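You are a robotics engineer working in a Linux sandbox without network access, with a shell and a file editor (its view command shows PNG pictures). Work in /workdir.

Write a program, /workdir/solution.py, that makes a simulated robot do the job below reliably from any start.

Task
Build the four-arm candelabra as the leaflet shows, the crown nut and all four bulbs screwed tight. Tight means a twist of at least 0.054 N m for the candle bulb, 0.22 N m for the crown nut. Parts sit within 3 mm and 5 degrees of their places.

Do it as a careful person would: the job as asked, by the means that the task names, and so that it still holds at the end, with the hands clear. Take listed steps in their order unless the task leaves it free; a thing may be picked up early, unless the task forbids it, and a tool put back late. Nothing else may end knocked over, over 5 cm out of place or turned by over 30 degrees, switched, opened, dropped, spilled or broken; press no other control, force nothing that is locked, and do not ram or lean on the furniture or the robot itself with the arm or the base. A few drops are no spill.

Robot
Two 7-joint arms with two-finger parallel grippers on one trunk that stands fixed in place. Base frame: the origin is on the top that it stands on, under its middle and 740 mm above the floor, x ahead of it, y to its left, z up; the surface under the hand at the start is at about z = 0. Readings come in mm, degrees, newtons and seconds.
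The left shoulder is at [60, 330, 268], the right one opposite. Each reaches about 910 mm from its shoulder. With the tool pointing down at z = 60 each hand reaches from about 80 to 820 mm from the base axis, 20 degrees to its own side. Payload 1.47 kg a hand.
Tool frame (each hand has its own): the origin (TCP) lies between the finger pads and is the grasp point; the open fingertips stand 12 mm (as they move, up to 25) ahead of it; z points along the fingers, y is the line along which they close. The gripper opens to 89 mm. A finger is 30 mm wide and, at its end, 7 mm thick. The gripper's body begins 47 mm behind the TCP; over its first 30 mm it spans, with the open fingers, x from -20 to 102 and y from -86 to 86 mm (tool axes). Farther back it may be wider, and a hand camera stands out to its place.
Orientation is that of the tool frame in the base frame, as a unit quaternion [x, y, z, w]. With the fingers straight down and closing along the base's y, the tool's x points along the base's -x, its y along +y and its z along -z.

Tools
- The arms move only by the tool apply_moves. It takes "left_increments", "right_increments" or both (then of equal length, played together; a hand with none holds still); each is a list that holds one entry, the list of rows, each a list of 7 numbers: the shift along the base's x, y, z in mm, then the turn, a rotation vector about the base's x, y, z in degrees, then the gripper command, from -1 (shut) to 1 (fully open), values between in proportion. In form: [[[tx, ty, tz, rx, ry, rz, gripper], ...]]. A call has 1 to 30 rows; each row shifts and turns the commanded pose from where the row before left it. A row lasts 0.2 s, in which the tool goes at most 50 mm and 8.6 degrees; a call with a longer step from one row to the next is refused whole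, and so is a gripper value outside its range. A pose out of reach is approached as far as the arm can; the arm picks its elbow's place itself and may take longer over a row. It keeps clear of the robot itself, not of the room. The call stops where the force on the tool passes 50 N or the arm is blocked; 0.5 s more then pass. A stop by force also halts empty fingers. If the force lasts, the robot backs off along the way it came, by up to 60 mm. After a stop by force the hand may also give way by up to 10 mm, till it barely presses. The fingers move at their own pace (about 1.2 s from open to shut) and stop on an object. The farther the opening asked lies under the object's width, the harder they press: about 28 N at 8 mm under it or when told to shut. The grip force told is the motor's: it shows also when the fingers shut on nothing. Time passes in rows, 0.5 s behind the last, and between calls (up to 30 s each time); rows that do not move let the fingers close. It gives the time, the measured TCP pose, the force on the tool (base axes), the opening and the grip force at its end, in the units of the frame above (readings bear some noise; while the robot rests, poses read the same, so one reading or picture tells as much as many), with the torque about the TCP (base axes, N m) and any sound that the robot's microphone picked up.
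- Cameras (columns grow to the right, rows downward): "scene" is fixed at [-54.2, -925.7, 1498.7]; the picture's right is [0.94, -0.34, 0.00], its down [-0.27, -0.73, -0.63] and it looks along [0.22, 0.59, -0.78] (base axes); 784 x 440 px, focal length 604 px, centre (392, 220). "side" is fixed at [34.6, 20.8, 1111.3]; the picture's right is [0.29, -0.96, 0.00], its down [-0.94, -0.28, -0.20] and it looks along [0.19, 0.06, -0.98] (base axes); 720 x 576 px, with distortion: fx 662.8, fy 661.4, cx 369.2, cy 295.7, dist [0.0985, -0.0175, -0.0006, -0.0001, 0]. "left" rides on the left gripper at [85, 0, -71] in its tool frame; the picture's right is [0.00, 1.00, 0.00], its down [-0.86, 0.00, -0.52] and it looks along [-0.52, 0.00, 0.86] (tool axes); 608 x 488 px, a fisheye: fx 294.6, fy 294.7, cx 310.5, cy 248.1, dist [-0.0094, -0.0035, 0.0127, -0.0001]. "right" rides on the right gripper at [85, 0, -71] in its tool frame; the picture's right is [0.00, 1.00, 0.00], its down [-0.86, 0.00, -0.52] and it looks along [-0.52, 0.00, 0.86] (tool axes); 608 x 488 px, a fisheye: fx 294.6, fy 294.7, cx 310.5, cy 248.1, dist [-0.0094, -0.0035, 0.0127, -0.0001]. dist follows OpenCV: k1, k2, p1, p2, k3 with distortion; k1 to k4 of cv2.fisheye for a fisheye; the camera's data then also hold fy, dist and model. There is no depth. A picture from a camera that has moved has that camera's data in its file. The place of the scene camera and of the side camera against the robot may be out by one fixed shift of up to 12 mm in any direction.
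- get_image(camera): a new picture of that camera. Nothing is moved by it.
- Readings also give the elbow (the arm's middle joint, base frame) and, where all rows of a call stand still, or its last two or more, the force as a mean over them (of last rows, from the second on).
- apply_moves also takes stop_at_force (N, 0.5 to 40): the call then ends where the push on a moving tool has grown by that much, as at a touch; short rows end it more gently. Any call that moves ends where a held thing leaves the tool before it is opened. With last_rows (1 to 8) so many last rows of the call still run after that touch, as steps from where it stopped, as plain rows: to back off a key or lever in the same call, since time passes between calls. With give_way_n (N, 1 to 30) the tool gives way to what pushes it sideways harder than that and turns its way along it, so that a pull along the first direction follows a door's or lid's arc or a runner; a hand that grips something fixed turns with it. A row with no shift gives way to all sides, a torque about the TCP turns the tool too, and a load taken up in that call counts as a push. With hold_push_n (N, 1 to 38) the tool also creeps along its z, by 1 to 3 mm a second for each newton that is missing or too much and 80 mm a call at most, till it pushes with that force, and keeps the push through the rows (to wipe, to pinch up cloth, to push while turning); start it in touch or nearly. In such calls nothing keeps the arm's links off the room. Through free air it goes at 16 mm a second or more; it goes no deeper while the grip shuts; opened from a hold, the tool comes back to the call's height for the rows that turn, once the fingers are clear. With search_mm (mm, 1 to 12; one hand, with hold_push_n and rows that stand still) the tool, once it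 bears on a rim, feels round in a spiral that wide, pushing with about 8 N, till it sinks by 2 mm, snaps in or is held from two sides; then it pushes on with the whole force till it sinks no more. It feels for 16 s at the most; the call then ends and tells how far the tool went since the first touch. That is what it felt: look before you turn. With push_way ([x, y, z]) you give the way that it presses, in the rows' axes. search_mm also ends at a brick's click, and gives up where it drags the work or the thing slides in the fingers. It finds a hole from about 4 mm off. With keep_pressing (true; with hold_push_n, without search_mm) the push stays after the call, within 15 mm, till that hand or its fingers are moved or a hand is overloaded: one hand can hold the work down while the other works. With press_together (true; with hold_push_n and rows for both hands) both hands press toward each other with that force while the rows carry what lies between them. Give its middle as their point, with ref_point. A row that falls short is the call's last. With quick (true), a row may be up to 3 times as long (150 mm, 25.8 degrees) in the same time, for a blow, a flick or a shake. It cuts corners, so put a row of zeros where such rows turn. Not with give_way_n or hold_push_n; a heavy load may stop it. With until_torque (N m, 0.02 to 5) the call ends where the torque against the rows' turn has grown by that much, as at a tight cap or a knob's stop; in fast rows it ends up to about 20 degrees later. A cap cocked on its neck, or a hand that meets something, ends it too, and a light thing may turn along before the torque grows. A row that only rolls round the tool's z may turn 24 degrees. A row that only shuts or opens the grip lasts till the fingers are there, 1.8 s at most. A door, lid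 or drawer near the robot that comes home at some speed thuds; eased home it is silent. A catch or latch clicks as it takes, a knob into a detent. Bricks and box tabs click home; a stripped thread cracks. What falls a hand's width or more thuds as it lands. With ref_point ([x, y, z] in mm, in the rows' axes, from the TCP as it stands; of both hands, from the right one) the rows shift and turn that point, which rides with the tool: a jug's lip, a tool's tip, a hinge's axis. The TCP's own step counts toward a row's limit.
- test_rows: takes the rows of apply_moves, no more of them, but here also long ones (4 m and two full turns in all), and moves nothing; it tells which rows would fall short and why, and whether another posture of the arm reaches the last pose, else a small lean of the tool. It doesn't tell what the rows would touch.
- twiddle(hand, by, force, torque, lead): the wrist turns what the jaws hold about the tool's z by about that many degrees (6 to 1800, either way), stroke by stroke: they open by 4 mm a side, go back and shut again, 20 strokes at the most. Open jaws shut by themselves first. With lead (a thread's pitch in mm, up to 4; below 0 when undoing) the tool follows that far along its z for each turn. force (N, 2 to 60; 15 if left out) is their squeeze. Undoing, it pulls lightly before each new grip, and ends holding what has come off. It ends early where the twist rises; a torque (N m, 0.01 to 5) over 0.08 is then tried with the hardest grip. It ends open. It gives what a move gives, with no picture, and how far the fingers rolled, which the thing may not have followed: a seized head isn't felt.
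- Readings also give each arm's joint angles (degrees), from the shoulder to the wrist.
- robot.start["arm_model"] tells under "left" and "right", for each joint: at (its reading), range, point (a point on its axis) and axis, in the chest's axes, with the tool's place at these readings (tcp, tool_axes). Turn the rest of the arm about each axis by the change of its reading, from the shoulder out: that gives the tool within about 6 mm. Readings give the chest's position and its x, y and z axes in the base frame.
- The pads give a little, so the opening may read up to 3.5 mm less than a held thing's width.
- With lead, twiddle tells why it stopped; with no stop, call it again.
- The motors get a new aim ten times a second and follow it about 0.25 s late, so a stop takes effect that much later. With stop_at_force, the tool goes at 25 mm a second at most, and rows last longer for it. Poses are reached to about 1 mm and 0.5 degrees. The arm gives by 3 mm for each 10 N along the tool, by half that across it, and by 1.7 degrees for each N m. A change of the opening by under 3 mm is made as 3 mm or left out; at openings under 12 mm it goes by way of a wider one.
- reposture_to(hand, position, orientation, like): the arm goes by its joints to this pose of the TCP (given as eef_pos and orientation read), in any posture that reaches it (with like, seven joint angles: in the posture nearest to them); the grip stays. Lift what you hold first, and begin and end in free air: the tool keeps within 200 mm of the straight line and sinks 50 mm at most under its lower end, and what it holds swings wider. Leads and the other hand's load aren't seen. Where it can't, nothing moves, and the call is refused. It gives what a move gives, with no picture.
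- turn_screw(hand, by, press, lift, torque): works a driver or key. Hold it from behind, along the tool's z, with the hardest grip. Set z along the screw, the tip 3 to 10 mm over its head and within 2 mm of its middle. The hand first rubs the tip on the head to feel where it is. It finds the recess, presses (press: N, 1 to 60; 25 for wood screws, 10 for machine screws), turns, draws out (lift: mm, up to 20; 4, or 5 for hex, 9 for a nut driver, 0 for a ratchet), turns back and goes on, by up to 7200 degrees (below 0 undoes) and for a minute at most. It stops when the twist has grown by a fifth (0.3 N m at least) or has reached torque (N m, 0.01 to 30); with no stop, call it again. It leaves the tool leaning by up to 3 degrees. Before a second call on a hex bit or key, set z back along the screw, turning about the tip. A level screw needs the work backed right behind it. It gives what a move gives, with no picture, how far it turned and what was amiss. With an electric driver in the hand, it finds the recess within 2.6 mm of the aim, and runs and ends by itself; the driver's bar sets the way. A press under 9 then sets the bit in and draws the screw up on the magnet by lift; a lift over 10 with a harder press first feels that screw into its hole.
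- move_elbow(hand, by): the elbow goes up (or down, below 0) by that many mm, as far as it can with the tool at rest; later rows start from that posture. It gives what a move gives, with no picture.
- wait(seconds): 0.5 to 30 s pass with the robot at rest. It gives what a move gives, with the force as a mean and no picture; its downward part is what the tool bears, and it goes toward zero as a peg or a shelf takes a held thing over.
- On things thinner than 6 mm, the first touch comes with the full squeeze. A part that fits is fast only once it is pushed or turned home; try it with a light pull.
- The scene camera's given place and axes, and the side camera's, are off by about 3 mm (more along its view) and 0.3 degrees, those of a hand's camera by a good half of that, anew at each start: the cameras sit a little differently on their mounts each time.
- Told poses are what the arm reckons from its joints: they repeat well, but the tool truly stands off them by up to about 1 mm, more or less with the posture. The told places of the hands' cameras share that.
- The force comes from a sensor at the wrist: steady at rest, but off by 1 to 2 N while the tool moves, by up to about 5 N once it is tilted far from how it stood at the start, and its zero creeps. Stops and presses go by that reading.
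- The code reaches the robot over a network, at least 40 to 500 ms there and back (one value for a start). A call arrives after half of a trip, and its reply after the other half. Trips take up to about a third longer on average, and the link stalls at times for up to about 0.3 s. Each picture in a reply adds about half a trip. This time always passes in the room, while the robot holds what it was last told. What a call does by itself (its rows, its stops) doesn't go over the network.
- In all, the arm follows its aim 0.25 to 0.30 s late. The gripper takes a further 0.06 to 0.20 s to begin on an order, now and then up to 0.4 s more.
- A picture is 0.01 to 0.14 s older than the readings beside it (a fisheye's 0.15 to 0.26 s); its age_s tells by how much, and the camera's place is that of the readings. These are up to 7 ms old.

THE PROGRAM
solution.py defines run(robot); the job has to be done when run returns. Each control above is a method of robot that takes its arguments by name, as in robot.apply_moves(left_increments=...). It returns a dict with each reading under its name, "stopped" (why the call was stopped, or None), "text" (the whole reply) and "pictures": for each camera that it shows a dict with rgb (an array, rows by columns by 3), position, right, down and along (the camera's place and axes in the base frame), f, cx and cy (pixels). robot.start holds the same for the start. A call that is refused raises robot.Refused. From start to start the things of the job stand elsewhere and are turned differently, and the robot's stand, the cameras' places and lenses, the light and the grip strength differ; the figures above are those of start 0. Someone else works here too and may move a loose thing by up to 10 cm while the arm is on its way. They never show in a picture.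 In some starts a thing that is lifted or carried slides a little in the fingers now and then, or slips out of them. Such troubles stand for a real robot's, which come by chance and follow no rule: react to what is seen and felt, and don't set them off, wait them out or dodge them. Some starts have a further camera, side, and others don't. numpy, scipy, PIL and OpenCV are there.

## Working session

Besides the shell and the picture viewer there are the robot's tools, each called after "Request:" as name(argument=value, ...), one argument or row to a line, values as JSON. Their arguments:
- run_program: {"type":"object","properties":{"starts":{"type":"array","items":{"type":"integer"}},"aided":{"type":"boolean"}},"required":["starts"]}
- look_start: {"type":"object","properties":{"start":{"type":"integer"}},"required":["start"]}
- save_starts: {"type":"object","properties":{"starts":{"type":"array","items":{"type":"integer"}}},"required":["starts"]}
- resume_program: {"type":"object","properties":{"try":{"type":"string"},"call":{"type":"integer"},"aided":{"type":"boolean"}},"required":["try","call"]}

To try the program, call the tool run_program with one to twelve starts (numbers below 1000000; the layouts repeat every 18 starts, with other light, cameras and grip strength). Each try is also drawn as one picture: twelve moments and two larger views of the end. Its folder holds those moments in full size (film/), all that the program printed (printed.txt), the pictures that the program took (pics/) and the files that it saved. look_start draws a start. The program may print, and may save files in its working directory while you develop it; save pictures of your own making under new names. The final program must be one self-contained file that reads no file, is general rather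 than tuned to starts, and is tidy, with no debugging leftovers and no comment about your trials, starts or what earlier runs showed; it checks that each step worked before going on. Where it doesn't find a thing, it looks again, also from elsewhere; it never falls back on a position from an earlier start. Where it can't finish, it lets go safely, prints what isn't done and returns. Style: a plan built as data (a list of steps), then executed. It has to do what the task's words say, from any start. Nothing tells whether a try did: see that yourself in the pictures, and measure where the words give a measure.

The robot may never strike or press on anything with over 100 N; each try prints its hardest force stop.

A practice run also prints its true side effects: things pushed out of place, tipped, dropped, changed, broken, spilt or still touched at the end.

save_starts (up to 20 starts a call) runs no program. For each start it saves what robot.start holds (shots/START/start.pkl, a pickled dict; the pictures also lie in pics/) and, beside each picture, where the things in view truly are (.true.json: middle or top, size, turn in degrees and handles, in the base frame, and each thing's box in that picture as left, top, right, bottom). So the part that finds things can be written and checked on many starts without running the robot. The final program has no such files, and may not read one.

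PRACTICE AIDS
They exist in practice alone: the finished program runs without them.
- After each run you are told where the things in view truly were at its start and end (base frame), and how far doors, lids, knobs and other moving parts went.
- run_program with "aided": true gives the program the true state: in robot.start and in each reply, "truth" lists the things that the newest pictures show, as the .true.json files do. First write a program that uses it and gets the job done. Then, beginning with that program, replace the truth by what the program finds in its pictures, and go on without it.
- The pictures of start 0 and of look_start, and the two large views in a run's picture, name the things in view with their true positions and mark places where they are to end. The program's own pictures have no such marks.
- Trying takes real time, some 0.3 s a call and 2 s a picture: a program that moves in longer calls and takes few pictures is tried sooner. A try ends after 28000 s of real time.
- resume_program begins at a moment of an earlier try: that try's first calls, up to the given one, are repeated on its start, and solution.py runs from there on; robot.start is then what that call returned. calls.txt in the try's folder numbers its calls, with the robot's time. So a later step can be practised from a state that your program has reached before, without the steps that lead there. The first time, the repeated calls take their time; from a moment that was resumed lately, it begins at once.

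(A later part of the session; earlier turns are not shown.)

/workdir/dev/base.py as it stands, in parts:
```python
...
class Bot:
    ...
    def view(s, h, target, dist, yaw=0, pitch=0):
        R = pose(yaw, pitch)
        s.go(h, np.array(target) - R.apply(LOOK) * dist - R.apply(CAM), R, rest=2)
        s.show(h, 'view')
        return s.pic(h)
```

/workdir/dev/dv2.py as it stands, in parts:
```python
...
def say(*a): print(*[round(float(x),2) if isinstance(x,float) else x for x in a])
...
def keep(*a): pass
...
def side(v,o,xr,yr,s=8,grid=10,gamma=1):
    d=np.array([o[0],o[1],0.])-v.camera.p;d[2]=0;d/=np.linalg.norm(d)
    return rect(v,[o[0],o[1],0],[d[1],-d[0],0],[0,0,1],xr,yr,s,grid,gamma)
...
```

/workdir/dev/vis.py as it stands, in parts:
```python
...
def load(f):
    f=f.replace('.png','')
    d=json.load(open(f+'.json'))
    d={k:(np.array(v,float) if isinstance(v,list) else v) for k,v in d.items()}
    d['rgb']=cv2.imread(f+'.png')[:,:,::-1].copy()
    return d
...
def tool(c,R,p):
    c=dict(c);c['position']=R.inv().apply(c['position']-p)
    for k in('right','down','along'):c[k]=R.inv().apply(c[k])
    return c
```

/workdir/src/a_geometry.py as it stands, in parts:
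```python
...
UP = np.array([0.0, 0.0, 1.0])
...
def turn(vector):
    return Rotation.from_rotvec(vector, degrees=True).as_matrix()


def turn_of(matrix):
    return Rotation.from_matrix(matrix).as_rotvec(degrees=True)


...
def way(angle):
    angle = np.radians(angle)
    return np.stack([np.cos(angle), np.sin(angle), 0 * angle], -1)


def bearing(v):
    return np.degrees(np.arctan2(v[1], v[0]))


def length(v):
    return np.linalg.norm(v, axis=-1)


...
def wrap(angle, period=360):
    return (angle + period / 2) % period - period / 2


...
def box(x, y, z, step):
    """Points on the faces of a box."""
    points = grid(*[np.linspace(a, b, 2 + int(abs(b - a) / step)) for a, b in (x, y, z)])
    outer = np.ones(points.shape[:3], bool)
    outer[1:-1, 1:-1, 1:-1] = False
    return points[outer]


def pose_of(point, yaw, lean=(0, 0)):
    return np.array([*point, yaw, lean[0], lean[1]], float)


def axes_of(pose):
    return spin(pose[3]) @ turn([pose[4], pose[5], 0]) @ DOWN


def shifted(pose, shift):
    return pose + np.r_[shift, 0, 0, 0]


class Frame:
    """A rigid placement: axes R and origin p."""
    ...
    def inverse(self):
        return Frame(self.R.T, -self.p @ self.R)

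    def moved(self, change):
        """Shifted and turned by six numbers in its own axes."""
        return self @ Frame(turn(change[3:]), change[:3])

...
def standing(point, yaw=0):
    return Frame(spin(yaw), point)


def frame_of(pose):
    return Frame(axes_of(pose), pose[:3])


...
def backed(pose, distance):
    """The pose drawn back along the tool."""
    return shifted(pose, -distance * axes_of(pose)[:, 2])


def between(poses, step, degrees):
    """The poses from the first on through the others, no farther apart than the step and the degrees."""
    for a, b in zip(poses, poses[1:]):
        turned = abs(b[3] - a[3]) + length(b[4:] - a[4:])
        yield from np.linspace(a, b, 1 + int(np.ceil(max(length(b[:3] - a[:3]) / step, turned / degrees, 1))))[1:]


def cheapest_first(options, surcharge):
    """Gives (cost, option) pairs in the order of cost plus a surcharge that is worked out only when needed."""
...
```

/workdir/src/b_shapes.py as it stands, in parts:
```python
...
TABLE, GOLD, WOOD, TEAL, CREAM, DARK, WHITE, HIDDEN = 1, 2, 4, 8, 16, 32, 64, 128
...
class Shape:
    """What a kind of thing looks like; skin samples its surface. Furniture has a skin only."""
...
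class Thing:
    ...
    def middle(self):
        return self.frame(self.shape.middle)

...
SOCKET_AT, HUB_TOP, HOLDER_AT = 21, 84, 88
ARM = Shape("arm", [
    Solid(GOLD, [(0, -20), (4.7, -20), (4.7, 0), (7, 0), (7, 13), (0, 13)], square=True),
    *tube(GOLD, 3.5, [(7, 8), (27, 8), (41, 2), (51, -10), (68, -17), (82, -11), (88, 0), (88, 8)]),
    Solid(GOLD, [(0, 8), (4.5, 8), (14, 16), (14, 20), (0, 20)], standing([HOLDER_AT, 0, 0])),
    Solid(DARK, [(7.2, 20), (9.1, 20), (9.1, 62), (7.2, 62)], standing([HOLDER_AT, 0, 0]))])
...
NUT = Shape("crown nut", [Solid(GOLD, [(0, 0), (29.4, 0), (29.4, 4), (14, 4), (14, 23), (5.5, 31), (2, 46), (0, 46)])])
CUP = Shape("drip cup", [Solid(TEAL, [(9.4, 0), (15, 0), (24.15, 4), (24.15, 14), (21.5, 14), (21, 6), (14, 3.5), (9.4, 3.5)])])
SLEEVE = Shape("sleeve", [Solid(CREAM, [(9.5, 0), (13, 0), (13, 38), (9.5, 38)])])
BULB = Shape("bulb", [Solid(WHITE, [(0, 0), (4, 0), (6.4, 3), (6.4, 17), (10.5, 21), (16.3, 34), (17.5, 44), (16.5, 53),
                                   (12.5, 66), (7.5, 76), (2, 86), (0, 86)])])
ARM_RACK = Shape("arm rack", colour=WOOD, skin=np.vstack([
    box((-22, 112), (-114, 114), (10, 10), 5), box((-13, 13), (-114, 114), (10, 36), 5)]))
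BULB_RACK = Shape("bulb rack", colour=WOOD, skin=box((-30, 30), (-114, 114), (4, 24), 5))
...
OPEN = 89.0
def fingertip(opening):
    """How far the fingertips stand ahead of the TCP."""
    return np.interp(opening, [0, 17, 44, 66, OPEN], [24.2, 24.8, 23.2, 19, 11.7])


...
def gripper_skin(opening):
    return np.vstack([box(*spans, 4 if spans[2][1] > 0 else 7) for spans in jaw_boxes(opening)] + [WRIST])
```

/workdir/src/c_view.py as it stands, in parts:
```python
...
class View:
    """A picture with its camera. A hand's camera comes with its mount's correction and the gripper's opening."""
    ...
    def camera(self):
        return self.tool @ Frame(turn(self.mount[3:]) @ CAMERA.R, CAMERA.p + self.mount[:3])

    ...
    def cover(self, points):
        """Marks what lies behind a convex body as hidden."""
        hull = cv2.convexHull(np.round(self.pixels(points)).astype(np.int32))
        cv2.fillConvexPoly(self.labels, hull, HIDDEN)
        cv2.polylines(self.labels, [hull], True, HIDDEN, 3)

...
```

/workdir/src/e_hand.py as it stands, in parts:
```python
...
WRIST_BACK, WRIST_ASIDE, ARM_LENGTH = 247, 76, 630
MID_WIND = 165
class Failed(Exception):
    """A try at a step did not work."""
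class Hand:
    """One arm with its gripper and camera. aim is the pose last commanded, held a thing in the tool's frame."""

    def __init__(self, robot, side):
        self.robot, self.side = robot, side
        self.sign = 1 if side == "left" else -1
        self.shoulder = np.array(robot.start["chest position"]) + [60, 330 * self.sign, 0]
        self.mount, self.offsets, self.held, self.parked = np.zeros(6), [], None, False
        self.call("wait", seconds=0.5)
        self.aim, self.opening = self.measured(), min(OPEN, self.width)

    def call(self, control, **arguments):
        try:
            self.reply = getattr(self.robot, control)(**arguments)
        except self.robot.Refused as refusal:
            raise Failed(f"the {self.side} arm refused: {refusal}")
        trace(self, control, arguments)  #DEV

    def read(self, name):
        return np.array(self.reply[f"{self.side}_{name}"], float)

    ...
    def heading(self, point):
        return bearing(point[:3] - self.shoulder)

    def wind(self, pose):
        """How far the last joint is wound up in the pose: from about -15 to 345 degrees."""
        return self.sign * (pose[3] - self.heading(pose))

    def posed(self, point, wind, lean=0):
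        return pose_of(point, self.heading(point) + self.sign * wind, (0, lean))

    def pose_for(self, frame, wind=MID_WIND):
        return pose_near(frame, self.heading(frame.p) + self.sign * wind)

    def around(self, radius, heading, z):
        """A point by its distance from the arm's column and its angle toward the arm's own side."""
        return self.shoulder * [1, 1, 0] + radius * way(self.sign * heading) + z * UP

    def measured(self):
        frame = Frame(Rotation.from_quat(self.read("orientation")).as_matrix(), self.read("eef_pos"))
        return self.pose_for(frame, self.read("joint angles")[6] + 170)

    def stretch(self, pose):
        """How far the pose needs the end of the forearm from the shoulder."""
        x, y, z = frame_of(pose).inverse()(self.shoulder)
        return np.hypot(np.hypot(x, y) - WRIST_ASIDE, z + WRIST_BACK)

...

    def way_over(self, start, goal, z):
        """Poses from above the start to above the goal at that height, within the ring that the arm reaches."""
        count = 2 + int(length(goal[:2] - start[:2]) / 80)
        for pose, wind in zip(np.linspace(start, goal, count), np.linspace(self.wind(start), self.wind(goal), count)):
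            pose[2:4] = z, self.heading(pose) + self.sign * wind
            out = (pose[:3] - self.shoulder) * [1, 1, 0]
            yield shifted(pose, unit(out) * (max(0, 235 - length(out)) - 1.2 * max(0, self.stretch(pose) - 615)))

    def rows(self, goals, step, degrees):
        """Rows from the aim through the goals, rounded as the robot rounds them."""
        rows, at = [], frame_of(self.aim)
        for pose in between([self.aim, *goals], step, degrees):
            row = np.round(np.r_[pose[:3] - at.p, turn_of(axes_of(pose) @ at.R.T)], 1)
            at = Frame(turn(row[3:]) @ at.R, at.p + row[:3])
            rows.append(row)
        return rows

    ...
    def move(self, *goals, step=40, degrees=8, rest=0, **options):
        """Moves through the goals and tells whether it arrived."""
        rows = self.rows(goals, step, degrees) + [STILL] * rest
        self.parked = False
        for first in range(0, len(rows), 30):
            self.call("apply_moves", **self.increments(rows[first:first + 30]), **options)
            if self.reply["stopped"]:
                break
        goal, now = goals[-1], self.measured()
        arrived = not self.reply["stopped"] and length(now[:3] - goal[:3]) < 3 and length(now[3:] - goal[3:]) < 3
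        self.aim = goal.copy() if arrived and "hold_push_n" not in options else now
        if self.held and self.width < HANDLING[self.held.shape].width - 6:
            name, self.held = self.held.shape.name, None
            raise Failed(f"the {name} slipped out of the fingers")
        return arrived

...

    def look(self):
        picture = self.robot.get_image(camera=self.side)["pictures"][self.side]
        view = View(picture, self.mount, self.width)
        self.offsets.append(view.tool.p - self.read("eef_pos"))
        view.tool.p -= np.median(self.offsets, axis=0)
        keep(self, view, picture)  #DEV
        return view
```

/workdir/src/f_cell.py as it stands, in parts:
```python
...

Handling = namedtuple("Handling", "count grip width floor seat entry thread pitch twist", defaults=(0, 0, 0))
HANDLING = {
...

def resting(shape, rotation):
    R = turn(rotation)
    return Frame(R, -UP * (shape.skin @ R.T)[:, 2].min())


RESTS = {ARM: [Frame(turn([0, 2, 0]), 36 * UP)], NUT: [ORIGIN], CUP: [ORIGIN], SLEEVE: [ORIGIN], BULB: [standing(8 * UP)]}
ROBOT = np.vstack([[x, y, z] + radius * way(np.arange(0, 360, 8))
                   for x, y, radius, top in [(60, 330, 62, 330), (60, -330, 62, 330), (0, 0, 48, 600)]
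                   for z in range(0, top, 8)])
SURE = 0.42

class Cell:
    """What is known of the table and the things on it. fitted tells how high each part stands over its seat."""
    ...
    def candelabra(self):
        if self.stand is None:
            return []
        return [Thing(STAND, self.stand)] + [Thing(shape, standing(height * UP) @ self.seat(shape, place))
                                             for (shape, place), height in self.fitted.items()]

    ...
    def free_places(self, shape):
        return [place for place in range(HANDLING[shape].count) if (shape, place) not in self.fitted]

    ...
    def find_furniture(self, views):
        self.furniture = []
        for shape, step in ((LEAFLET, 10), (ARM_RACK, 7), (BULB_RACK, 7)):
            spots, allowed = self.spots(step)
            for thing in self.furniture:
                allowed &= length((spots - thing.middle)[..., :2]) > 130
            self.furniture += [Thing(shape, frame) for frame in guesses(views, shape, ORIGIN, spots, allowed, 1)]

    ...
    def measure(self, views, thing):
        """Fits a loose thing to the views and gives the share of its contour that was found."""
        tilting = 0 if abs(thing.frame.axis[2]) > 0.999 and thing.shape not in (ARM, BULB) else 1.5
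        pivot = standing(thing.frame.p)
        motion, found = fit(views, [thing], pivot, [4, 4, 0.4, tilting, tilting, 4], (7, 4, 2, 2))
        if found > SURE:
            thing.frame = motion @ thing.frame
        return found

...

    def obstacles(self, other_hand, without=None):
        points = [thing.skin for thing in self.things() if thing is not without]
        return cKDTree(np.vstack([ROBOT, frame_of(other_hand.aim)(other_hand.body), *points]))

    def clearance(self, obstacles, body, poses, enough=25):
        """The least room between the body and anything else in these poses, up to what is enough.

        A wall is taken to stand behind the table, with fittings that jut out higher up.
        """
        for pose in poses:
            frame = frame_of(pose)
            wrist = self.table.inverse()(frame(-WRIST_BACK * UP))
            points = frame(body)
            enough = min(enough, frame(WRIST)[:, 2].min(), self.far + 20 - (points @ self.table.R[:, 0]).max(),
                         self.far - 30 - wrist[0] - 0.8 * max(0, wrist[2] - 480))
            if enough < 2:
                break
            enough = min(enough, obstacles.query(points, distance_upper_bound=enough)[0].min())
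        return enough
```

```bash
cd /workdir && grep -h "^Q" runs/015_start0/log.txt | cut -c1-150; grep -h -E "twiddle|tight|turn |search|touch" runs/009_start0/log.txt runs/013_start0/log.txt | cut -c1-330 | head -60; python3 - <<'E'
import json
T=json.load(open('shots/14/pics/000_scene.true.json'))
print(T.keys()); 
for t in T['things']: print({k:v for k,v in t.items() if k!='box'})
E
```

```text
Q start [  43.9  -13.8   -5.6  114.    -1.3   79.6 -141.1] elbow [  50.  -347.1  565.1] swivel 1.73
Q park [  0.3 -32.7 -23.7 132.1 -12.7  78.4 -77.3] elbow [ -57.8 -351.8  541.1] swivel 16.22
Q start [  82.4  -41.7  -47.   123.7  -29.2   87.8 -135.1] elbow [ 76.1 502.1 511.1] swivel 39.38
Q up [  29.6  -24.7  -10.8  125.5   -4.6   78.9 -159.3] elbow [ -1.1 375.9 556. ] swivel 5.82
Q 90 [ 24.  -21.    5.  125.8   2.   75.4 -91.9] elbow [  7.1 349.  560. ] swivel -2.15
Q 180 [ 10.1 -22.3  16.7 126.    6.5  75.4  -6.1] elbow [ -6.8 326.  558.1] swivel -7.91
Q 270 [ -7.2 -25.3  30.6 125.8  13.   76.7  77.8] elbow [-20.  292.8 552. ] swivel -15.68
Q 340 [-21.2 -29.9  40.9 125.4  19.6  78.7 141.4] elbow [-31.9 256.8 541.9] swivel -24.09
Q 270 [ -6.2 -25.   29.8 125.7  12.6  76.7  78.3] elbow [-19.1 294.8 552.9] swivel -15.18
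Q 180 [ 10.4 -22.2  16.5 126.    6.3  75.4  -6.1] elbow [ -6.1 327.  557.9] swivel -7.66
Q 90 [ 25.2 -21.3   4.1 126.2   1.6  74.9 -91.4] elbow [  5.9 351.  560.1] swivel -1.9
Q 10 [  37.8  -21.4   -6.7  126.    -2.3   75.2 -167.9] elbow [ 18.1 371.  560.1] swivel 3.12
Q -20 [  93.3  -36.2  -48.4  124.8  -26.8   82.  -175. ] elbow [108.  472.1 524.9] swivel 33.42
Q 90 [ 69.5 -25.6 -32.3 125.5 -13.8  77.1 -77.1] elbow [ 56.  421.  550.9] swivel 16.74
Q 180 [ 52.  -22.5 -18.4 126.   -7.1  75.5   6.6] elbow [ 31.9 392.1 558. ] swivel 8.53
Q up [ 52.  -22.5 -18.5 126.   -7.1  75.5   6.5] elbow [ 31.9 392.1 558. ] swivel 8.53
Q (300, 30, 300, 180) [ 20.1 -46.3 -34.7 135.4 -24.5  85.5  26.2] elbow [-101.  421.  502.] swivel 34.1
Q (300, 60, 300, 180) [  2.2 -53.  -40.7 134.2 -31.3  90.8  34.4] elbow [-148.8  372.   476. ] swivel 45.46
Q (250, 60, 100, 180) [ -7.1 -56.1 -59.1 165.8 -52.4  64.2  39.3] elbow [-171.9  345.9  453.9] swivel 45.1
Q (300, 60, 300, 90) [ 19.8 -66.7 -45.3 132.3 -42.  102.2 -43. ] elbow [-167.   451.1  417.9] swivel 65.79
Q (300, 0, 300, 90) [ 58.  -50.1 -38.9 134.5 -28.9  88.9 -58.8] elbow [-17.  516.  487.1] swivel 41.14
Q (500, 0, 300, 90) [108.5 -18.1 -98.3  99.4 -18.3  78.6 -76.5] elbow [140.  407.  543.8] swivel 20.88
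Q (300, -50, 300, 90) [ 86.9 -40.9 -26.7 135.9 -17.4  82.2 -71.5] elbow [ 75.  487.9 519.9] swivel 23.47
Q (370, -30, 300, 180) [ 59.8 -23.7 -25.  125.8  -9.7  76.2   9.3] elbow [ 42.1 405.1 554.9] swivel 12.13
Q before [  93.4  -36.5  -48.6  124.7  -26.7   82.3 -135.1] elbow [107.8 473.8 523.9] swivel 33.69
Q reposture [  30.6  -21.3   -0.6  126.3   -0.3   75.  -159.9] elbow [ 11. 360. 560.] swivel 0.32
touch 349.3 p [328.1  80.1 137.3] ypr [-30.   -0.   -0.1] F [ 0.3 -0.1 -1.2] M [-0.05  0.1   0.02] w 26.7 27.9 j7 -88.4 {'stopped': "stopped in row 15 (right hand): the force on the tool changed by as much as was asked; the commanded pose now lies on the row's line, as far along as the tool got"}
search 366.8 p [327.8  79.3 137.4] ypr [-29.5   0.5   1.2] F [ 5.7 11.  -0.7] M [ 0.2  -0.07  0.02] w 26.7 27.7 j7 -89.8 {'the right tool went since the first touch': [-0.3, -1.1, 0.2]}
turn 369.2 p [328.   79.6 136.7] ypr [-119.6    1.9    0.1] F [ 5.5 10.5  3.4] M [ 0.03 -0.13  0.05] w 26.7 28.3 j7 -0.4 
turn 371.3 p [327.9  79.8 136.3] ypr [150.7   0.6  -0.9] F [ 4.5 12.3  3.6] M [-0.2  -0.01  0.05] w 26.7 28.0 j7 88.8 
turn 373.2 p [327.7  79.5 135.9] ypr [60.5 -0.8 -0.2] F [4.5 9.2 2.4] M [ 0.14 -0.21  0.05] w 26.7 27.9 j7 176.7 
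twiddle 436.5 p [328.5  79.8 131.7] ypr [80.3 -0.3  0.4] F [0.1 0.4 0.1] M [-0.07  0.01  0.02] w 41.6 0.1 j7 157.3 {'fingers rolled': 880.0, 'strokes': 6}
twiddle 499.2 p [328.2  80.3 128.3] ypr [80.6 -0.3 -0.3] F [ 0.   0.3 -0.2] M [-0.05  0.    0.02] w 41.6 0.1 j7 158.4 {'fingers rolled': 900.0, 'strokes': 6}
twiddle 525.7 p [327.5  80.4 127.7] ypr [122.3  -0.2  -0.1] F [-0.2  0.3 -0.4] M [-0.05 -0.03  0.01] w 41.6 0.1 j7 117.3 {'stopped': 'the twist at the wrist rose to the torque asked for', 'fingers rolled': 145.0, 'strokes': 3}
touch 768.0 p [361.9 -30.9 186. ] ypr [-72.   -0.   -0.3] F [-0.4  1.  -0.3] M [-0.05  0.    0.01] w 25.6 27.5 j7 -63.2 {'stopped': "stopped in row 6 (right hand): the force on the tool changed by as much as was asked; the commanded pose now lies on the row's line, as far along as the tool got", 'stops so far': '1, the hardest a
search 792.5 p [363.4 -29.4 149.5] ypr [-71.4   0.6  -0.3] F [-3.8 -0.6  5. ] M [-0.08  0.01  0.01] w 25.6 27.6 j7 -64.7 {'the right tool went since the first touch': [1.6, 1.0, 0.0], 'stops so far': '1, the hardest at 67 N'}
touch 821.3 p [229.6  43.6 185.7] ypr [-30.7   0.    0. ] F [-0.2  0.7  0.5] M [-0.09 -0.03  0.01] w 26.5 28.0 j7 -83.8 {'stopped': "stopped in row 7 (right hand): the force on the tool changed by as much as was asked; the commanded pose now lies on the row's line, as far along as the tool got", 'stops so far': '1, the hardest a
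search 829.8 p [228.8  42.8 147.9] ypr [-30.9  -0.1   0.1] F [-0.2  0.1  1.1] M [-0.03 -0.02  0.01] w 26.5 28.3 j7 -83.6 {'stopped': 'stopped in row 3 (right hand): it sank and bears again, or is held from two sides; the commanded pose is now the measured one', 'the right tool went since the first touch': [-0.6, -1.2, -37.6], 's
touch 870.2 p [362.4 -29.4 195.3] ypr [40.1  0.1  0. ] F [-0.4  0.   0.1] M [-0.03 -0.05  0.02] w 34.9 27.9 j7 -138.9 {'stopped': "stopped in row 15 (right hand): the force on the tool changed by as much as was asked; the commanded pose now lies on the row's line, as far along as the tool got", 'stops so far': '1, the hardest at
turn 872.3 p [362.4 -29.5 194.8] ypr [-50.3   0.2   0.3] F [2.2 1.6 1.8] M [ 0.   -0.03  0.03] w 34.9 27.9 j7 -64.2 {'stops so far': '1, the hardest at 67 N'}
turn 874.4 p [362.5 -29.5 194. ] ypr [-140.1    0.5   -0.1] F [-0.9 -0.5  3.4] M [-0.09 -0.06  0.02] w 34.9 28.1 j7 13.8 {'stops so far': '1, the hardest at 67 N'}
turn 876.3 p [362.5 -29.3 193.2] ypr [129.8   0.3   0. ] F [-0.7  0.1  2.8] M [-0.09 -0.01  0.02] w 34.9 27.7 j7 100.2 {'stops so far': '1, the hardest at 67 N'}
twiddle 947.1 p [362.3 -29.  188.1] ypr [-125.1   -0.1    1. ] F [ 0.   0.7 -0.1] M [-0.12  0.    0.  ] w 51.2 0.1 j7 -9.3 {'stopped': 'the twist at the wrist rose to the torque asked for', 'stops so far': '1, the hardest at 67 N', 'fingers rolled': 772.0, 'strokes': 7}
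tight 950.5 p [362.3 -29.  188.2] ypr [-127.2   -0.1    1. ] F [ 0.2  0.4 -0.1] M [-0.09  0.03  0.07] w 34.9 27.6 j7 -7.3 {'stops so far': '1, the hardest at 67 N'}
tight 952.0 p [362.3 -29.  188.2] ypr [-128.9   -0.1    1. ] F [-0.2  0.5 -0.1] M [-0.12 -0.02  0.09] w 34.9 27.8 j7 -5.5 {'stops so far': '1, the hardest at 67 N'}
tight 953.5 p [362.2 -29.  188.1] ypr [-131.    -0.1    1. ] F [ 0.1  0.5 -0.1] M [-0.11  0.01  0.09] w 34.9 27.6 j7 -3.5 {'stops so far': '1, the hardest at 67 N'}
tight 955.0 p [362.2 -29.  188.1] ypr [-132.9   -0.1    1. ] F [0.2 0.3 0.1] M [-0.08  0.04  0.08] w 34.9 28.4 j7 -1.6 {'stops so far': '1, the hardest at 67 N'}
tight 956.5 p [362.2 -29.  188.1] ypr [-135.    -0.1    0.9] F [ 0.3  0.2 -0.4] M [-0.06  0.05  0.09] w 34.9 28.4 j7 0.4 {'stops so far': '1, the hardest at 67 N'}
tight 957.9 p [362.2 -29.  188.1] ypr [-136.9   -0.1    0.9] F [ 0.   0.5 -0.1] M [-0.11  0.01  0.09] w 34.9 27.5 j7 2.4 {'stops so far': '1, the hardest at 67 N'}
tight 959.4 p [362.2 -29.  188.1] ypr [-138.8   -0.1    0.9] F [ 0.3  0.6 -0.1] M [-0.12  0.06  0.15] w 34.9 28.1 j7 4.3 {'stops so far': '1, the hardest at 67 N'}
tight 960.9 p [361.5 -29.1 188. ] ypr [-140.    -0.3    0.9] F [-2.5 -0.2  0.4] M [-0.15  0.03  0.48] w 34.9 27.8 j7 5.5 {'stops so far': '1, the hardest at 67 N'}
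tight 962.4 p [361.7 -28.9 187.9] ypr [-142.2   -0.4    0.8] F [-3.1  1.2  0. ] M [-0.08  0.    0.43] w 34.9 27.7 j7 7.6 {'stops so far': '1, the hardest at 67 N'}
tight 963.9 p [361.9 -28.7 187.8] ypr [-144.6   -0.3    1. ] F [-2.8  1.2  0.2] M [-0.02  0.15  0.37] w 34.9 27.7 j7 10.1 {'stops so far': '1, the hardest at 67 N'}
tight 965.4 p [361.7 -28.8 187.8] ypr [-146.4   -0.4    1. ] F [-1.2 -0.1  0.1] M [-0.11  0.05  0.33] w 34.9 27.9 j7 11.8 {'stops so far': '1, the hardest at 67 N'}
tight 966.9 p [362.1 -28.7 187.8] ypr [-148.2   -0.5    0.9] F [-2.2  1.6 -0.3] M [-0.06  0.07  0.4 ] w 34.4 28.2 j7 13.4 {'stops so far': '1, the hardest at 67 N'}
tight 968.4 p [361.8 -28.6 187.8] ypr [-150.6   -0.3    1. ] F [-0.9  0.3  0.3] M [-0.09  0.03  0.45] w 34.4 28.0 j7 16.0 {'stops so far': '1, the hardest at 67 N'}
tight 969.9 p [362.1 -28.5 187.8] ypr [-152.2   -0.3    0.9] F [-2.3  1.7  0.2] M [-0.1   0.08  0.53] w 34.4 27.9 j7 17.4 {'stops so far': '1, the hardest at 67 N'}
tight 971.4 p [361.7 -28.7 187.7] ypr [-158.4   -0.4    1. ] F [-2.7  1.8  0.2] M [-0.11 -0.01  0.48] w 34.9 28.4 j7 23.6 {'stops so far': '1, the hardest at 67 N'}
tight 972.9 p [362.4 -28.7 187.6] ypr [-164.3   -0.3    1.1] F [-0.4  0.3  0.1] M [-0.05  0.    0.39] w 34.9 28.1 j7 29.6 {'stops so far': '1, the hardest at 67 N'}
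tight 974.4 p [362.1 -29.1 187.7] ypr [-170.4   -0.3    1.1] F [-0.3 -0.5  0.7] M [-0.08  0.02  0.44] w 34.4 28.3 j7 35.6 {'stops so far': '1, the hardest at 67 N'}
tight 975.9 p [362.4 -29.5 187.6] ypr [-176.3   -0.3    1.1] F [ 0.5 -0.8  0.1] M [-0.13  0.    0.52] w 34.9 28.3 j7 41.2 {'stops so far': '1, the hardest at 67 N'}
tight 977.4 p [363.3 -30.4 187.8] ypr [177.5   0.    1. ] F [ 2.6 -1.7 -0.1] M [-0.23 -0.03  0.4 ] w 34.9 28.0 j7 47.2 {'stops so far': '1, the hardest at 67 N'}
tight 978.9 p [363.3 -30.9 187.9] ypr [171.6   0.1   1. ] F [ 0.9 -4.1  1.1] M [-0.18 -0.05  0.48] w 34.4 27.6 j7 53.1 {'stops so far': '1, the hardest at 67 N'}
tight 980.4 p [363.1 -31.4 187.8] ypr [165.9   0.1   1.4] F [ 2.  -5.9  1.3] M [-0.33  0.02  0.58] w 34.9 27.4 j7 58.9 {'stops so far': '1, the hardest at 67 N'}
tight 981.8 p [362.9 -32.  187.6] ypr [159.6   0.1   1.1] F [ 1.4 -7.3  1.4] M [-0.23  0.    0.47] w 34.9 28.0 j7 64.8 {'stops so far': '1, the hardest at 67 N'}
tight 983.4 p [362.4 -32.5 187.7] ypr [153.5   0.1   1.3] F [-0.7 -8.   1.1] M [-0.17  0.    0.54] w 34.4 27.1 j7 70.8 {'stops so far': '1, the hardest at 67 N'}
tight 984.8 p [363.  -33.7 187.7] ypr [147.7   0.1   1.4] F [ -0.6 -11.2   2.3] M [-0.3   0.04  0.6 ] w 34.9 27.4 j7 76.3 {'stops so far': '1, the hardest at 67 N'}
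touch 1024.5 p [228.8  44.3 200.7] ypr [70.  -0.1  0.2] F [-0.8  0.2  0.3] M [-0.09 -0.03  0.01] w 34.9 26.2 j7 -157.9 {'stopped': "stopped in row 10 (right hand): the force on the tool changed by as much as was asked; the commanded pose now lies on the row's line, as far along as the tool got", 'stops so far': '1, the hardest a
turn 1026.7 p [229.   43.6 195.5] ypr [-20.    0.3   0.6] F [-1.   1.  -1.2] M [-0.02 -0.07  0.02] w 34.9 27.1 j7 -81.6 {'stops so far': '1, the hardest at 67 N'}
turn 1029.0 p [227.7  43.7 194.2] ypr [-110.4    0.4    0.8] F [-0.1  2.   1.4] M [-0.08 -0.07  0.  ] w 34.9 27.1 j7 4.0 {'stops so far': '1, the hardest at 67 N'}
turn 1030.8 p [227.6  43.5 193.4] ypr [159.9   0.1   0.6] F [-0.1  1.5  0.6] M [-0.12  0.    0.02] w 34.9 27.0 j7 90.0 {'stops so far': '1, the hardest at 67 N'}
twiddle 1105.9 p [227.9  44.9 186.6] ypr [-124.    -0.4   -0.5] F [-0.1  0.5 -0.2] M [-0.09 -0.01  0.  ] w 50.8 0.0 j7 7.0 {'stopped': 'the twist at the wrist rose to the torque asked for', 'stops so far': '1, the hardest at 67 N', 'fingers rolled': 854.0, 'strokes': 7}
dict_keys(['time_s', 'things'])
{'name': 'candelabra stand', 'centre': [379.0, 181.0, 55.0], 'size': [144.0, 144.0, 110.0], 'yaw': -115.0, 'tilt': 0, 'foot_top_z': [0.0, 110.0]}
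{'name': 'candelabra arm', 'centre': [712.0, 446.0, 54.0], 'size': [109.0, 28.0, 84.0], 'yaw': 132.0, 'tilt': 2, 'foot_top_z': [10.0, 99.0]}
{'name': 'enamel drip cup', 'centre': [502.0, 594.0, 7.0], 'size': [46.0, 49.0, 14.0], 'yaw': -170.0, 'tilt': 0, 'foot_top_z': [0.0, 14.0]}
{'name': 'candle sleeve', 'centre': [242.0, 96.0, 19.0], 'size': [26.0, 26.0, 38.0], 'yaw': -169.0, 'tilt': 0, 'foot_top_z': [0.0, 38.0]}
{'name': 'candelabra arm', 'centre': [667.0, 406.0, 54.0], 'size': [109.0, 28.0, 84.0], 'yaw': 132.0, 'tilt': 2, 'foot_top_z': [10.0, 99.0]}
{'name': 'enamel drip cup', 'centre': [440.0, 478.0, 7.0], 'size': [46.0, 49.0, 14.0], 'yaw': -139.0, 'tilt': 0, 'foot_top_z': [0.0, 14.0]}
{'name': 'candle sleeve', 'centre': [187.0, 11.0, 19.0], 'size': [26.0, 26.0, 38.0], 'yaw': -135.0, 'tilt': 0, 'foot_top_z': [0.0, 38.0]}
{'name': 'candelabra arm', 'centre': [623.0, 366.0, 54.0], 'size': [109.0, 28.0, 84.0], 'yaw': 132.0, 'tilt': 2, 'foot_top_z': [10.0, 99.0]}
{'name': 'enamel drip cup', 'centre': [376.0, 439.0, 7.0], 'size': [46.0, 49.0, 14.0], 'yaw': -150.0, 'tilt': 0, 'foot_top_z': [0.0, 14.0]}
{'name': 'candle sleeve', 'centre': [103.0, 53.0, 19.0], 'size': [26.0, 26.0, 38.0], 'yaw': -127.0, 'tilt': 0, 'foot_top_z': [0.0, 38.0]}
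{'name': 'candelabra arm', 'centre': [578.0, 326.0, 54.0], 'size': [109.0, 28.0, 84.0], 'yaw': 132.0, 'tilt': 2, 'foot_top_z': [10.0, 99.0]}
{'name': 'enamel drip cup', 'centre': [428.0, 336.0, 7.0], 'size': [46.0, 49.0, 14.0], 'yaw': -153.0, 'tilt': 0, 'foot_top_z': [0.0, 14.0]}
{'name': 'candle sleeve', 'centre': [78.0, -83.0, 19.0], 'size': [26.0, 26.0, 38.0], 'yaw': -125.0, 'tilt': 0, 'foot_top_z': [0.0, 38.0]}
{'name': 'candle bulb', 'centre': [311.0, 8.0, 51.0], 'size': [35.0, 35.0, 86.0], 'yaw': 61.0, 'tilt': 0, 'foot_top_z': [8.0, 94.0]}
{'name': 'candle bulb', 'centre': [282.0, -44.0, 51.0], 'size': [35.0, 35.0, 86.0], 'yaw': 61.0, 'tilt': 0, 'foot_top_z': [8.0, 94.0]}
{'name': 'candle bulb', 'centre': [253.0, -97.0, 51.0], 'size': [35.0, 35.0, 86.0], 'yaw': 61.0, 'tilt': 0, 'foot_top_z': [8.0, 94.0]}
```

```bash
cd /workdir && python3 - <<'E'
import re
def sub(f,a,b):
    s=open(f).read(); assert s.count(a)==1,(f,a,s.count(a)); open(f,'w').write(s.replace(a,b))
sub('src/a_geometry.py','    return Rotation.from_rotvec(vector, degrees=True).as_matrix()','    return cv2.Rodrigues(np.radians(vector, dtype=float))[0]')
sub('src/b_shapes.py','''ARM_RACK = Shape("arm rack", colour=WOOD, skin=np.vstack([
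    box((-22, 112), (-114, 114), (10, 10), 5), box((-13, 13), (-114, 114), (10, 36), 5)]))''',
'''ARM_RACK = Shape("arm rack", colour=WOOD, skin=np.vstack(
    [box((-67, 67), (-114, 114), (10, 10), 5)] + [box((x - 13, x + 13), (-114, 114), (10, 36), 5) for x in (-45, 45)]))''')
s=open('src/e_hand.py').read()
a=s.index('    def way_over'); b=s.index('    def rows(')
s=s[:a]+'''    def way_over(self, start, goal, z):
        """Poses on an arc round the column from above the start to above the goal, at that height and in reach."""
        ends = np.array([[length((pose[:3] - self.shoulder)[:2]), self.heading(pose), self.wind(pose), *pose[4:]]
                         for pose in (start, goal)])
        count = 2 + int(max(abs(ends[1] - ends[0])[:3] / [150, 15, 45]))
        for radius, heading, wind, *lean in np.linspace(*ends, count):
            pose = pose_of(self.around(radius, self.sign * heading, z), heading + self.sign * wind, lean)
            nearest = min(radius, (backed(pose, WRIST_BACK)[:3] - self.shoulder) @ way(heading))
            yield shifted(pose, way(heading) * (max(0, 235 - nearest) - 1.2 * max(0, self.stretch(pose) - 615)))

'''+s[b:]
open('src/e_hand.py','w').write(s)
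sub('src/e_hand.py','''        self.aim = goal.copy() if arrived and "hold_push_n" not in options else now
''','''        self.aim = goal + 0.3 * (now - goal) if arrived and "hold_push_n" not in options else now
''')
sub('src/e_hand.py','''        self.mount, self.offsets, self.held, self.parked = np.zeros(6), [], None, False
''','''        self.mount, self.offsets, self.held, self.refuge, self.parked = np.zeros(6), [], None, None, False
''')
sub('src/e_hand.py','''    """One arm with its gripper and camera. aim is the pose last commanded, held a thing in the tool's frame."""
''','''    """One arm with its gripper and camera.

    aim is the pose last commanded, held a thing in the tool's frame, and refuge the point in free air
    from which the hand went in among the things.
    """
''')
sub('src/e_hand.py','''    def look(self):
        picture''','''    def work(self, control, **arguments):
        """Runs one of the robot's own routines and takes over from where that leaves the hand."""
        self.call(control, hand=self.side, **arguments)
        self.aim = self.measured()
        self.opening = self.opening if self.held else min(OPEN, self.width)

    def carries(self):
        """Where the held thing is."""
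        return frame_of(self.measured()) @ self.held.frame

    def look(self):
        picture''')
sub('src/e_hand.py','''        keep(self, view, picture)  #DEV
        return view
''','''        keep(self, view, picture)  #DEV
        if self.held:
            self.gauge(view)
            for solid in self.held.shape.solids:
                view.cover((view.tool @ self.held.frame)(solid.edges[::5, 0]))
        return view

    def gauge(self, view):
        """Measures how the held thing lies between the fingers, where it may have slid or swung."""
        thing, pads = Thing(self.held.shape, view.tool @ self.held.frame), view.tool.moved([0, 0, 12, 0, 0, 0])
        motion, found = fit([view], [thing], pads, [3, 0.4, 3, 0.3, 5, 0], (10, 6, 4, 2, 2))
        change = pads.inverse() @ motion @ pads
        say("   GAUGE", view.tag, thing.shape.name, found, change.p, turn_of(change.R))  #DEV
        if length(change.p) < 2 and length(turn_of(change.R)) < 2.5:
            motion, found = fit([view], [thing], pads, [1, 0.4, 0, 0, 0, 0], (3, 2))
            say("   gauge", found, (pads.inverse() @ motion @ pads).p)  #DEV
        if found > 0.3:
            self.held.frame = view.tool.inverse() @ motion @ thing.frame
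''')
s=open('src/f_cell.py').read()
a=s.index('Handling = '); b=s.index('def resting')
s=s[:a]+'''# grip is the point of the part that the pads bear on and floor the least height of the fingers on it; entry and
# thread are the part's heights over its seat where it meets the rim and where its thread takes.
Handling = namedtuple("Handling", "count grip width floor seat entry thread pitch twist", defaults=(0, 0, 0))
HANDLING = {
    ARM: Handling(4, (8.7, 0, 11.3), 14, 1.3, (SOCKET_AT, 0, HUB_TOP), 20),
    NUT: Handling(1, (0, 0, 16.5), 28, 6.5, (0, 0, 97), 13, 9.3, 1.25, 0.3),
    CUP: Handling(4, (0, 0, 9), 48, 3, (SOCKET_AT + HOLDER_AT, 0, 104), 42),
    SLEEVE: Handling(4, (0, 0, 28), 26, 13, (SOCKET_AT + HOLDER_AT, 0, 108), 38),
    BULB: Handling(4, (0, 0, 44), 35, 20, (SOCKET_AT + HOLDER_AT, 0, 130), 16, 7.3, 2.8, 0.08)}


'''+s[b:]
s=s.replace("SURE = 0.42","SURE = 0.48")
s=s.replace("[4, 4, 0.4, tilting, tilting, 4]","[4, 4, 0, tilting, tilting, 4]")
a=s.index('    def obstacles('); b=s.index('    def clearance(')
s=s[:a]+'''    def track(self, views):
        """Follows the candelabra through small shifts and tells whether it is still there."""
        motion, found = fit(views, self.candelabra(), self.stand, [3, 3, 0, 0, 0, 1], (8, 5, 3, 2))
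        say("   TRACK", found, (self.stand.inverse() @ motion @ self.stand).p, motion.yaw)  #DEV
        if found > 0.4:
            self.stand = motion @ self.stand
        return found > 0.4

    def sight(self, views, shape, place):
        """The frame of a seat as the views show the candelabra close round it."""
        seat, things = self.seat(shape, place), self.candelabra()
        rim = standing(seat.p + HANDLING[shape].entry * UP)
        motion, found = fit(views, things, rim, [2, 2, 0, 0, 0, 0], (6, 3, 2), 58)
        say("   SIGHT", found, motion(rim.p) - rim.p)  #DEV
        if found < 0.3:
            raise Failed(f"the place for the {shape.name} was not seen")
        return motion @ seat

    def obstacles(self, without=None, more=ROBOT[:0]):
        return cKDTree(np.vstack([ROBOT, more] + [thing.skin for thing in self.things() if thing is not without]))

'''+s[b:]
open('src/f_cell.py','w').write(s)
E
cat > src/g_plan.py <<'E'


# ---------------------------------------------------------------- choosing grasps, places and ways

HIGH, HOVER, NEAR, SPARE = 330, 110, 60, 20


def holds(shape):
    """The ways to hold a part, as frames of the tool in the part's frame."""
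    handling, tip = HANDLING[shape], fingertip(HANDLING[shape].width)
    for yaw, lean in itertools.product((0, 180) if shape is ARM else [0], (0, 15, 25, 35, 45, 55, -15, -25)):
        R = axes_of(pose_of([0, 0, 0], yaw, (0, lean)))
        p = handling.grip - R @ [-11 * R[2, 0], 0, tip - 10]
        lowest = p[2] + tip * R[2, 2] - 16 * abs(R[2, 0])
        yield Frame(R, p + max(0, handling.floor - lowest) * UP)


def turns(shape):
    """The turns about its own axis that leave a part looking the same."""
    return [standing([0, 0, 0], yaw) for yaw in ([0] if shape is ARM else range(0, 360, 15))]


def lift_for(thing):
    return 28 if thing.frame.p[2] > 4 else 8


def outlook(pose, entry):
    """From where the camera sees the seat past the part that is to be set there with this pose."""
    return shifted(pose, (entry + 52) * UP + 60 * way(pose[3]))


def risen(pose):
    return [pose, shifted(pose, max(0, 280 - pose[2]) * UP)]


class Planner:
    """Rates poses by the strain on the arm and by the room round the gripper."""

    def __init__(self, cell):
        self.cell, self.misses = cell, []

    def risk(self, obstacles, body, poses, enough=18):
        room = self.cell.clearance(obstacles, body, [poses[0], *between(poses, 18, 12)], enough)
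        return (enough - room) / 4 if room > 5 else np.inf

    def effort(self, hand, *poses):
        """The strain in these poses, and a cost for leaning and for going again where a try has failed."""
        again = sum(other is hand and length(poses[0] - pose) < 50 for other, pose in self.misses)
        return max(map(hand.strain, poses)) + length(poses[0][4:]) / 10 + 3 * again

    def route(self, hand, other, goal):
        """The poses to go through to the goal: up, over at the lowest clear height, and down."""
        obstacles, body = self.cell.obstacles(more=frame_of(other.aim)(other.body)), hand.body
        lowest = max(hand.aim[2], goal[2])
        options = [((z - lowest) / 60, list(hand.way_over(hand.aim, goal, z)))
                   for z in np.arange(lowest, max(lowest, HIGH) + 20, 20)]

        def surcharge(over):
            return self.risk(obstacles, body, over, 25) + self.risk(obstacles, body, [over[-1], goal], 12)

        for _, over in cheapest_first(options, surcharge):
            return [over[0], *over, over[-1], goal]
        raise Failed(f"the {hand.side} hand has no clear way")

    def placements(self, hand, held):
        """The ways to set a held thing on a free seat, best first: the place, the thing's turn and the pose."""
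        handling, obstacles = HANDLING[held.shape], self.cell.obstacles()
        fingers = gripper_skin(handling.width + SPARE)
        options = []
        for place, own_turn in itertools.product(self.cell.free_places(held.shape), turns(held.shape)):
            pose = hand.pose_for(self.cell.seat(held.shape, place) @ own_turn @ held.frame.inverse())
            cost = self.effort(hand, pose, outlook(pose, handling.entry), backed(pose, NEAR))
            options.append((cost + bool(handling.pitch) * hand.unwound(pose) / 60, (place, own_turn, pose)))

        def surcharge(option):
            low, high = shifted(option[2], 7 * UP), shifted(option[2], (handling.entry + 22) * UP)
            return max(self.risk(obstacles, fingers, [backed(low, NEAR), low, high]),
                       self.risk(obstacles, np.vstack([fingers, held.skin]),
                                 [high, *risen(outlook(option[2], handling.entry))]))

        return cheapest_first(options, surcharge)

    def grasps(self, hands, shape):
        """The ways to take a loose part so that it can be set in, best first: hand, part, hold and pose."""
        things = [thing for thing in self.cell.loose if thing.shape is shape]
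        fingers = gripper_skin(HANDLING[shape].width + SPARE)
        obstacles = functools.cache(self.cell.obstacles)
        options = []
        for hand, thing, hold, own_turn in itertools.product(hands, things, list(holds(shape)), turns(shape)):
            pose = hand.pose_for(thing.frame @ own_turn @ hold)
            cost = self.effort(hand, pose, backed(pose, HOVER)) + 0.5 * hand.parked + hand.stretch(pose) / 1000
            options.append((cost, (hand, thing, hold, pose)))

        @functools.cache
        def placing(hand, hold):
            return next(self.placements(hand, Thing(shape, hold.inverse())), [np.inf])[0]

        def surcharge(option):
            hand, thing, hold, pose = option
            if placing(hand, hold) == np.inf:
                return np.inf
            low, lifted = shifted(pose, 7 * UP), shifted(pose, lift_for(thing) * UP)
            carrying = np.vstack([fingers, hold.inverse()(shape.skin)])
            going_in = self.risk(obstacles(thing), fingers, [low, backed(low, HOVER)])
            return going_in if going_in == np.inf else placing(hand, hold) + max(going_in, self.risk(
                obstacles(thing), carrying, [backed(lifted, 15), *risen(backed(lifted, HOVER))], 12))

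        return cheapest_first(options, surcharge)

    def regrasps(self, hands, thing):
        """The hands that can screw a part in from straight above, best first, with the pose to begin in."""
        obstacles, fingers = self.cell.obstacles(), gripper_skin(HANDLING[thing.shape].width + SPARE)
        point = thing.frame(next(holds(thing.shape)).p)
        poses = [hand.posed(point, MID_WIND + 135 * hand.sign) for hand in hands]
        options = [(self.effort(hand, pose, backed(pose, NEAR)), (hand, pose)) for hand, pose in zip(hands, poses)]
        return cheapest_first(options, lambda option: self.risk(
            obstacles, fingers, [shifted(option[1], 7 * UP), option[1] + [0, 0, 7, 360, 0, 0]]))
E
python3 - <<'E'
def sub(f,a,b):
    s=open(f).read(); assert s.count(a)==1,(f,a,s.count(a)); open(f,'w').write(s.replace(a,b))
sub('/workdir/src/e_hand.py','''    def posed(self''','''    def unwound(self, pose):
        """How much of a full clockwise stroke of the last joint the pose has used up."""
        return abs(self.wind(pose) - MID_WIND - 135 * self.sign)

    def posed(self''')
E
cat > dev/p1.py <<'E'
from dv2 import *
import sys
class FakeRobot:
    class Refused(Exception): pass
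    def __init__(s,start): s.start=start
    def wait(s,seconds): return s.start
NAMES={'arm':ARM,'cup':CUP,'sleeve':SLEEVE,'bulb':BULB}
def setup(s):
    st=pickle.load(open(f'shots/{s}/start.pkl','rb')); c=Cell(st); hands=[Hand(FakeRobot(st),x) for x in('left','right')]
    T={}
    for f in glob.glob(f'shots/{s}/pics/*.true.json'):
        for t in json.load(open(f))['things']: T[tuple(t['centre'])]=t
    for t in T.values():
        C=np.array(t['centre'])*[1,1,0]; n=t['name'].split()[-1]
        if n=='stand': c.stand=standing(C,t['yaw'])
        elif n=='arm':
            y=t['yaw']; c.loose.append(Thing(ARM,standing(C-47.5*way(y),y)@RESTS[ARM][0]))
        elif n in NAMES: c.loose.append(Thing(NAMES[n],standing(C)@RESTS[NAMES[n]][0]))
    views=[View(st['pictures'][k]) for k in st['pictures'] if k!='side']
    c.find_furniture(views)
    A=[t for t in c.loose if t.shape is ARM]; B=[t for t in c.loose if t.shape is BULB]
    c.furniture=[c.furniture[0],Thing(ARM_RACK,standing(np.mean([t.frame([45,0,0]*np.ones(3)) for t in A],0)*[1,1,0],A[0].frame.yaw))]
    if len(B)==3: B.append(Thing(BULB,standing(2*B[2].frame.p-B[1].frame.p))); c.loose.append(B[-1])
    d=B[1].frame.p-B[0].frame.p
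    c.furniture.append(Thing(BULB_RACK,standing(np.mean([t.frame.p for t in B],0)*[1,1,0],bearing(d)+90)))
    return c,hands
if __name__=='__main__':
  for s in sys.argv[1:]:
    c,hands=setup(s); P=Planner(c); t0=time.time(); out=[]
    for h in hands: h.parked=True
    for shape in (ARM,NUT,CUP,SLEEVE,BULB):
        if shape is NUT: c.fitted[NUT,0]=0; out.append('N%.1f'%next(P.regrasps(hands,Thing(NUT,c.seat(NUT,0))),[np.inf])[0]); continue
        for k in range(4):
            g=next(P.grasps(hands,shape),None)
            if g is None: out.append(shape.name+' NONE'); c.fitted[shape,c.free_places(shape)[0]]=0; continue
            cost,(h,th,hold,pose)=g; c.loose.remove(th)
            c2,(place,tn,p2)=next(P.placements(h,Thing(shape,hold.inverse())))
            c.fitted[shape,place]=0
            for x in hands: x.parked=x is not h
            out.append(f'{shape.name[0]}{h.side[0].upper()}{pose[5]:.0f}'+(f"/{wrap(hold.yaw):.0f}" if shape is ARM else '')+f':{cost-c2:.1f}+{c2:.1f}')
            if shape is BULB: out[-1]+='(%.1f)'%next(P.regrasps([h],Thing(BULB,c.seat(BULB,place))),[np.inf])[0]
    print(s,' '.join(out),'%.0fs'%(time.time()-t0),flush=True)
E
python3 dev/p1.py 0 14
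```

```text
0 aL2/-180:3.3+2.2 aL2/-180:2.8+2.2 aL2/-180:2.8+2.8 aL2/-180:2.8+4.2 N2.0 dL-0:0.3+0.0 dR0:3.4+0.0 dL-25:3.8+2.5 dL-25:3.6+2.5 sL0:0.5+1.0 sL0:0.5+1.0 sL0:1.8+1.0 sL-15:2.0+2.5 bL0:0.5+0.1(2.0) bL0:0.6+0.1(2.0) bR0:0.8+0.0(2.0) bR0:0.3+0.0(2.0) 57s
14 aL2/-180:3.5+2.2 aL2/-180:3.0+2.2 aL2/-180:3.1+2.8 aL2/-180:4.5+3.8 N2.0 dL0:0.3+0.0 dL0:0.3+0.0 dL0:0.4+0.0 dL-15:3.3+1.5 sL0:0.3+1.0 sL0:0.5+1.0 sL0:2.3+1.0 sL0:2.8+1.0 bL0:0.4+0.0(2.0) bL0:0.4+0.0(2.0) bL0:0.4+0.0(2.0) bL0:3.3+0.0(2.0) 50s
```

```bash
cd /workdir && python3 -m cProfile -s cumtime dev/p1.py 0 2>&1 | head -45 | cut -c1-150; python3 - <<'E'
import sys; sys.path.insert(0,'dev')
from dv2 import *
print(len(gripper_skin(48)),len(WRIST),len(ROBOT),[ (s.name,len(s.skin)) for s in (ARM,STAND,NUT,CUP,SLEEVE,BULB,ARM_RACK,BULB_RACK,LEAFLET)])
E
```

```text
0 aL2/-180:3.3+2.2 aL2/-180:2.8+2.2 aL2/-180:2.8+2.8 aL2/-180:2.8+4.2 N2.0 dL-0:0.3+0.0 dR0:3.4+0.0 dL-25:3.8+2.5 dL-25:3.6+2.5 sL0:0.5+1.0 sL0:0.5+1.
         7955734 function calls (7854068 primitive calls) in 68.985 seconds

   Ordered by: cumulative time

   ncalls  tottime  percall  cumtime  percall filename:lineno(function)
    397/1    0.003    0.000   68.986   68.986 {built-in method builtins.exec}
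        1    0.007    0.007   68.986   68.986 p1.py:1(<module>)
  242/121    0.001    0.000   58.107    0.480 {built-in method builtins.next}
   286/74    0.022    0.000   58.105    0.785 SRC:158(cheapest_first)
     4656    0.039    0.000   54.993    0.012 SRC:921(risk)
     4656   50.601    0.011   54.415    0.012 SRC:864(clearance)
     1919    0.033    0.000   51.287    0.027 SRC:977(surcharge)
     1162    0.025    0.000   33.599    0.029 SRC:954(surcharge)
      120    0.005    0.000   29.331    0.244 SRC:973(placing)
        1    0.001    0.001    6.654    6.654 p1.py:8(setup)
        1    0.004    0.004    6.536    6.536 SRC:800(find_furniture)
        3    0.372    0.124    6.517    2.172 SRC:489(guesses)
     1084    0.432    0.000    6.027    0.006 SRC:480(share)
     3252    3.083    0.001    4.409    0.001 SRC:354(pixels)
   226770    3.261    0.000    3.261    0.000 SRC:108(__call__)
       16    0.033    0.002    3.186    0.199 SRC:962(grasps)
      136    0.020    0.000    2.610    0.019 SRC:944(placements)
    15660    0.028    0.000    2.608    0.000 SRC:925(effort)
145213/60013    0.041    0.000    2.496    0.000 {built-in method builtins.max}
    35134    0.104    0.000    2.468    0.000 SRC:635(strain)
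   134208    0.428    0.000    2.319    0.000 SRC:94(axes_of)
   317484    0.467    0.000    2.175    0.000 SRC:25(turn)
    54746    0.097    0.000    1.773    0.000 SRC:146(backed)
   317484    1.708    0.000    1.708    0.000 {Rodrigues}
    79297    0.087    0.000    1.634    0.000 SRC:134(frame_of)
      175    0.991    0.006    1.487    0.008 SRC:861(obstacles)
   164359    0.059    0.000    1.300    0.000 SRC:33(spin)
       57    0.003    0.000    1.285    0.023 __init__.py:1(<module>)
    46974    0.179    0.000    1.255    0.000 SRC:630(stretch)
     3252    0.995    0.000    1.185    0.000 SRC:367(labels_at)
    67402    0.091    0.000    1.059    0.000 SRC:98(shifted)
    67405    0.653    0.000    0.969    0.000 _index_tricks_impl.py:344(__getitem__)
   233924    0.795    0.000    0.795    0.000 {method 'reduce' of 'numpy.ufunc' objects}
    15656    0.012    0.000    0.745    0.000 SRC:619(pose_for)
    15656    0.097    0.000    0.685    0.000 SRC:138(pose_near)
    490/1    0.003    0.000    0.565    0.565 <frozen importlib._bootstrap>:1349(_find_and_load)
    489/1    0.002    0.000    0.565    0.565 <frozen importlib._bootstrap>:1304(_find_and_load_unlocked)
    470/1    0.001    0.000    0.565    0.565 <frozen importlib._bootstrap>:911(_load_unlocked)
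    382/1    0.001    0.000    0.565    0.565 <frozen importlib._bootstrap_external>:1017(exec_module)
3958 1230 7155 [('arm', 784), ('stand', 4322), ('crown nut', 746), ('drip cup', 508), ('sleeve', 528), ('bulb', 652), ('arm rack', 4988), ('bulb rack', 1788), ('leaflet', 7242)]
```

```bash
cd /workdir && python3 - <<'E'
import sys; sys.path.insert(0,'dev')
from p1 import *
c,hands=setup('0')
P=np.vstack([ROBOT]+[t.skin for t in c.things()])
body=gripper_skin(48)
poses=[pose_of([*t.middle[:2],50+k*20],k*40) for t in c.loose for k in range(5)]
for kw in({},dict(balanced_tree=False),dict(balanced_tree=False,compact_nodes=False),dict(leafsize=64),dict(leafsize=64,balanced_tree=False)):
    t=time.time(); T=cKDTree(P,**kw); t1=time.time()
    for p in poses: T.query(frame_of(p)(body),distance_upper_bound=18)
    print(kw,t1-t,(time.time()-t1)/len(poses))
E
```

```text
{} 0.008694171905517578 0.0025657713413238525
{'balanced_tree': False} 0.0052967071533203125 0.002715447545051575
{'balanced_tree': False, 'compact_nodes': False} 0.004207611083984375 0.001084578037261963
{'leafsize': 64} 0.0065610408782958984 0.0027048617601394655
{'leafsize': 64, 'balanced_tree': False} 0.004608154296875 0.002780798077583313
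```

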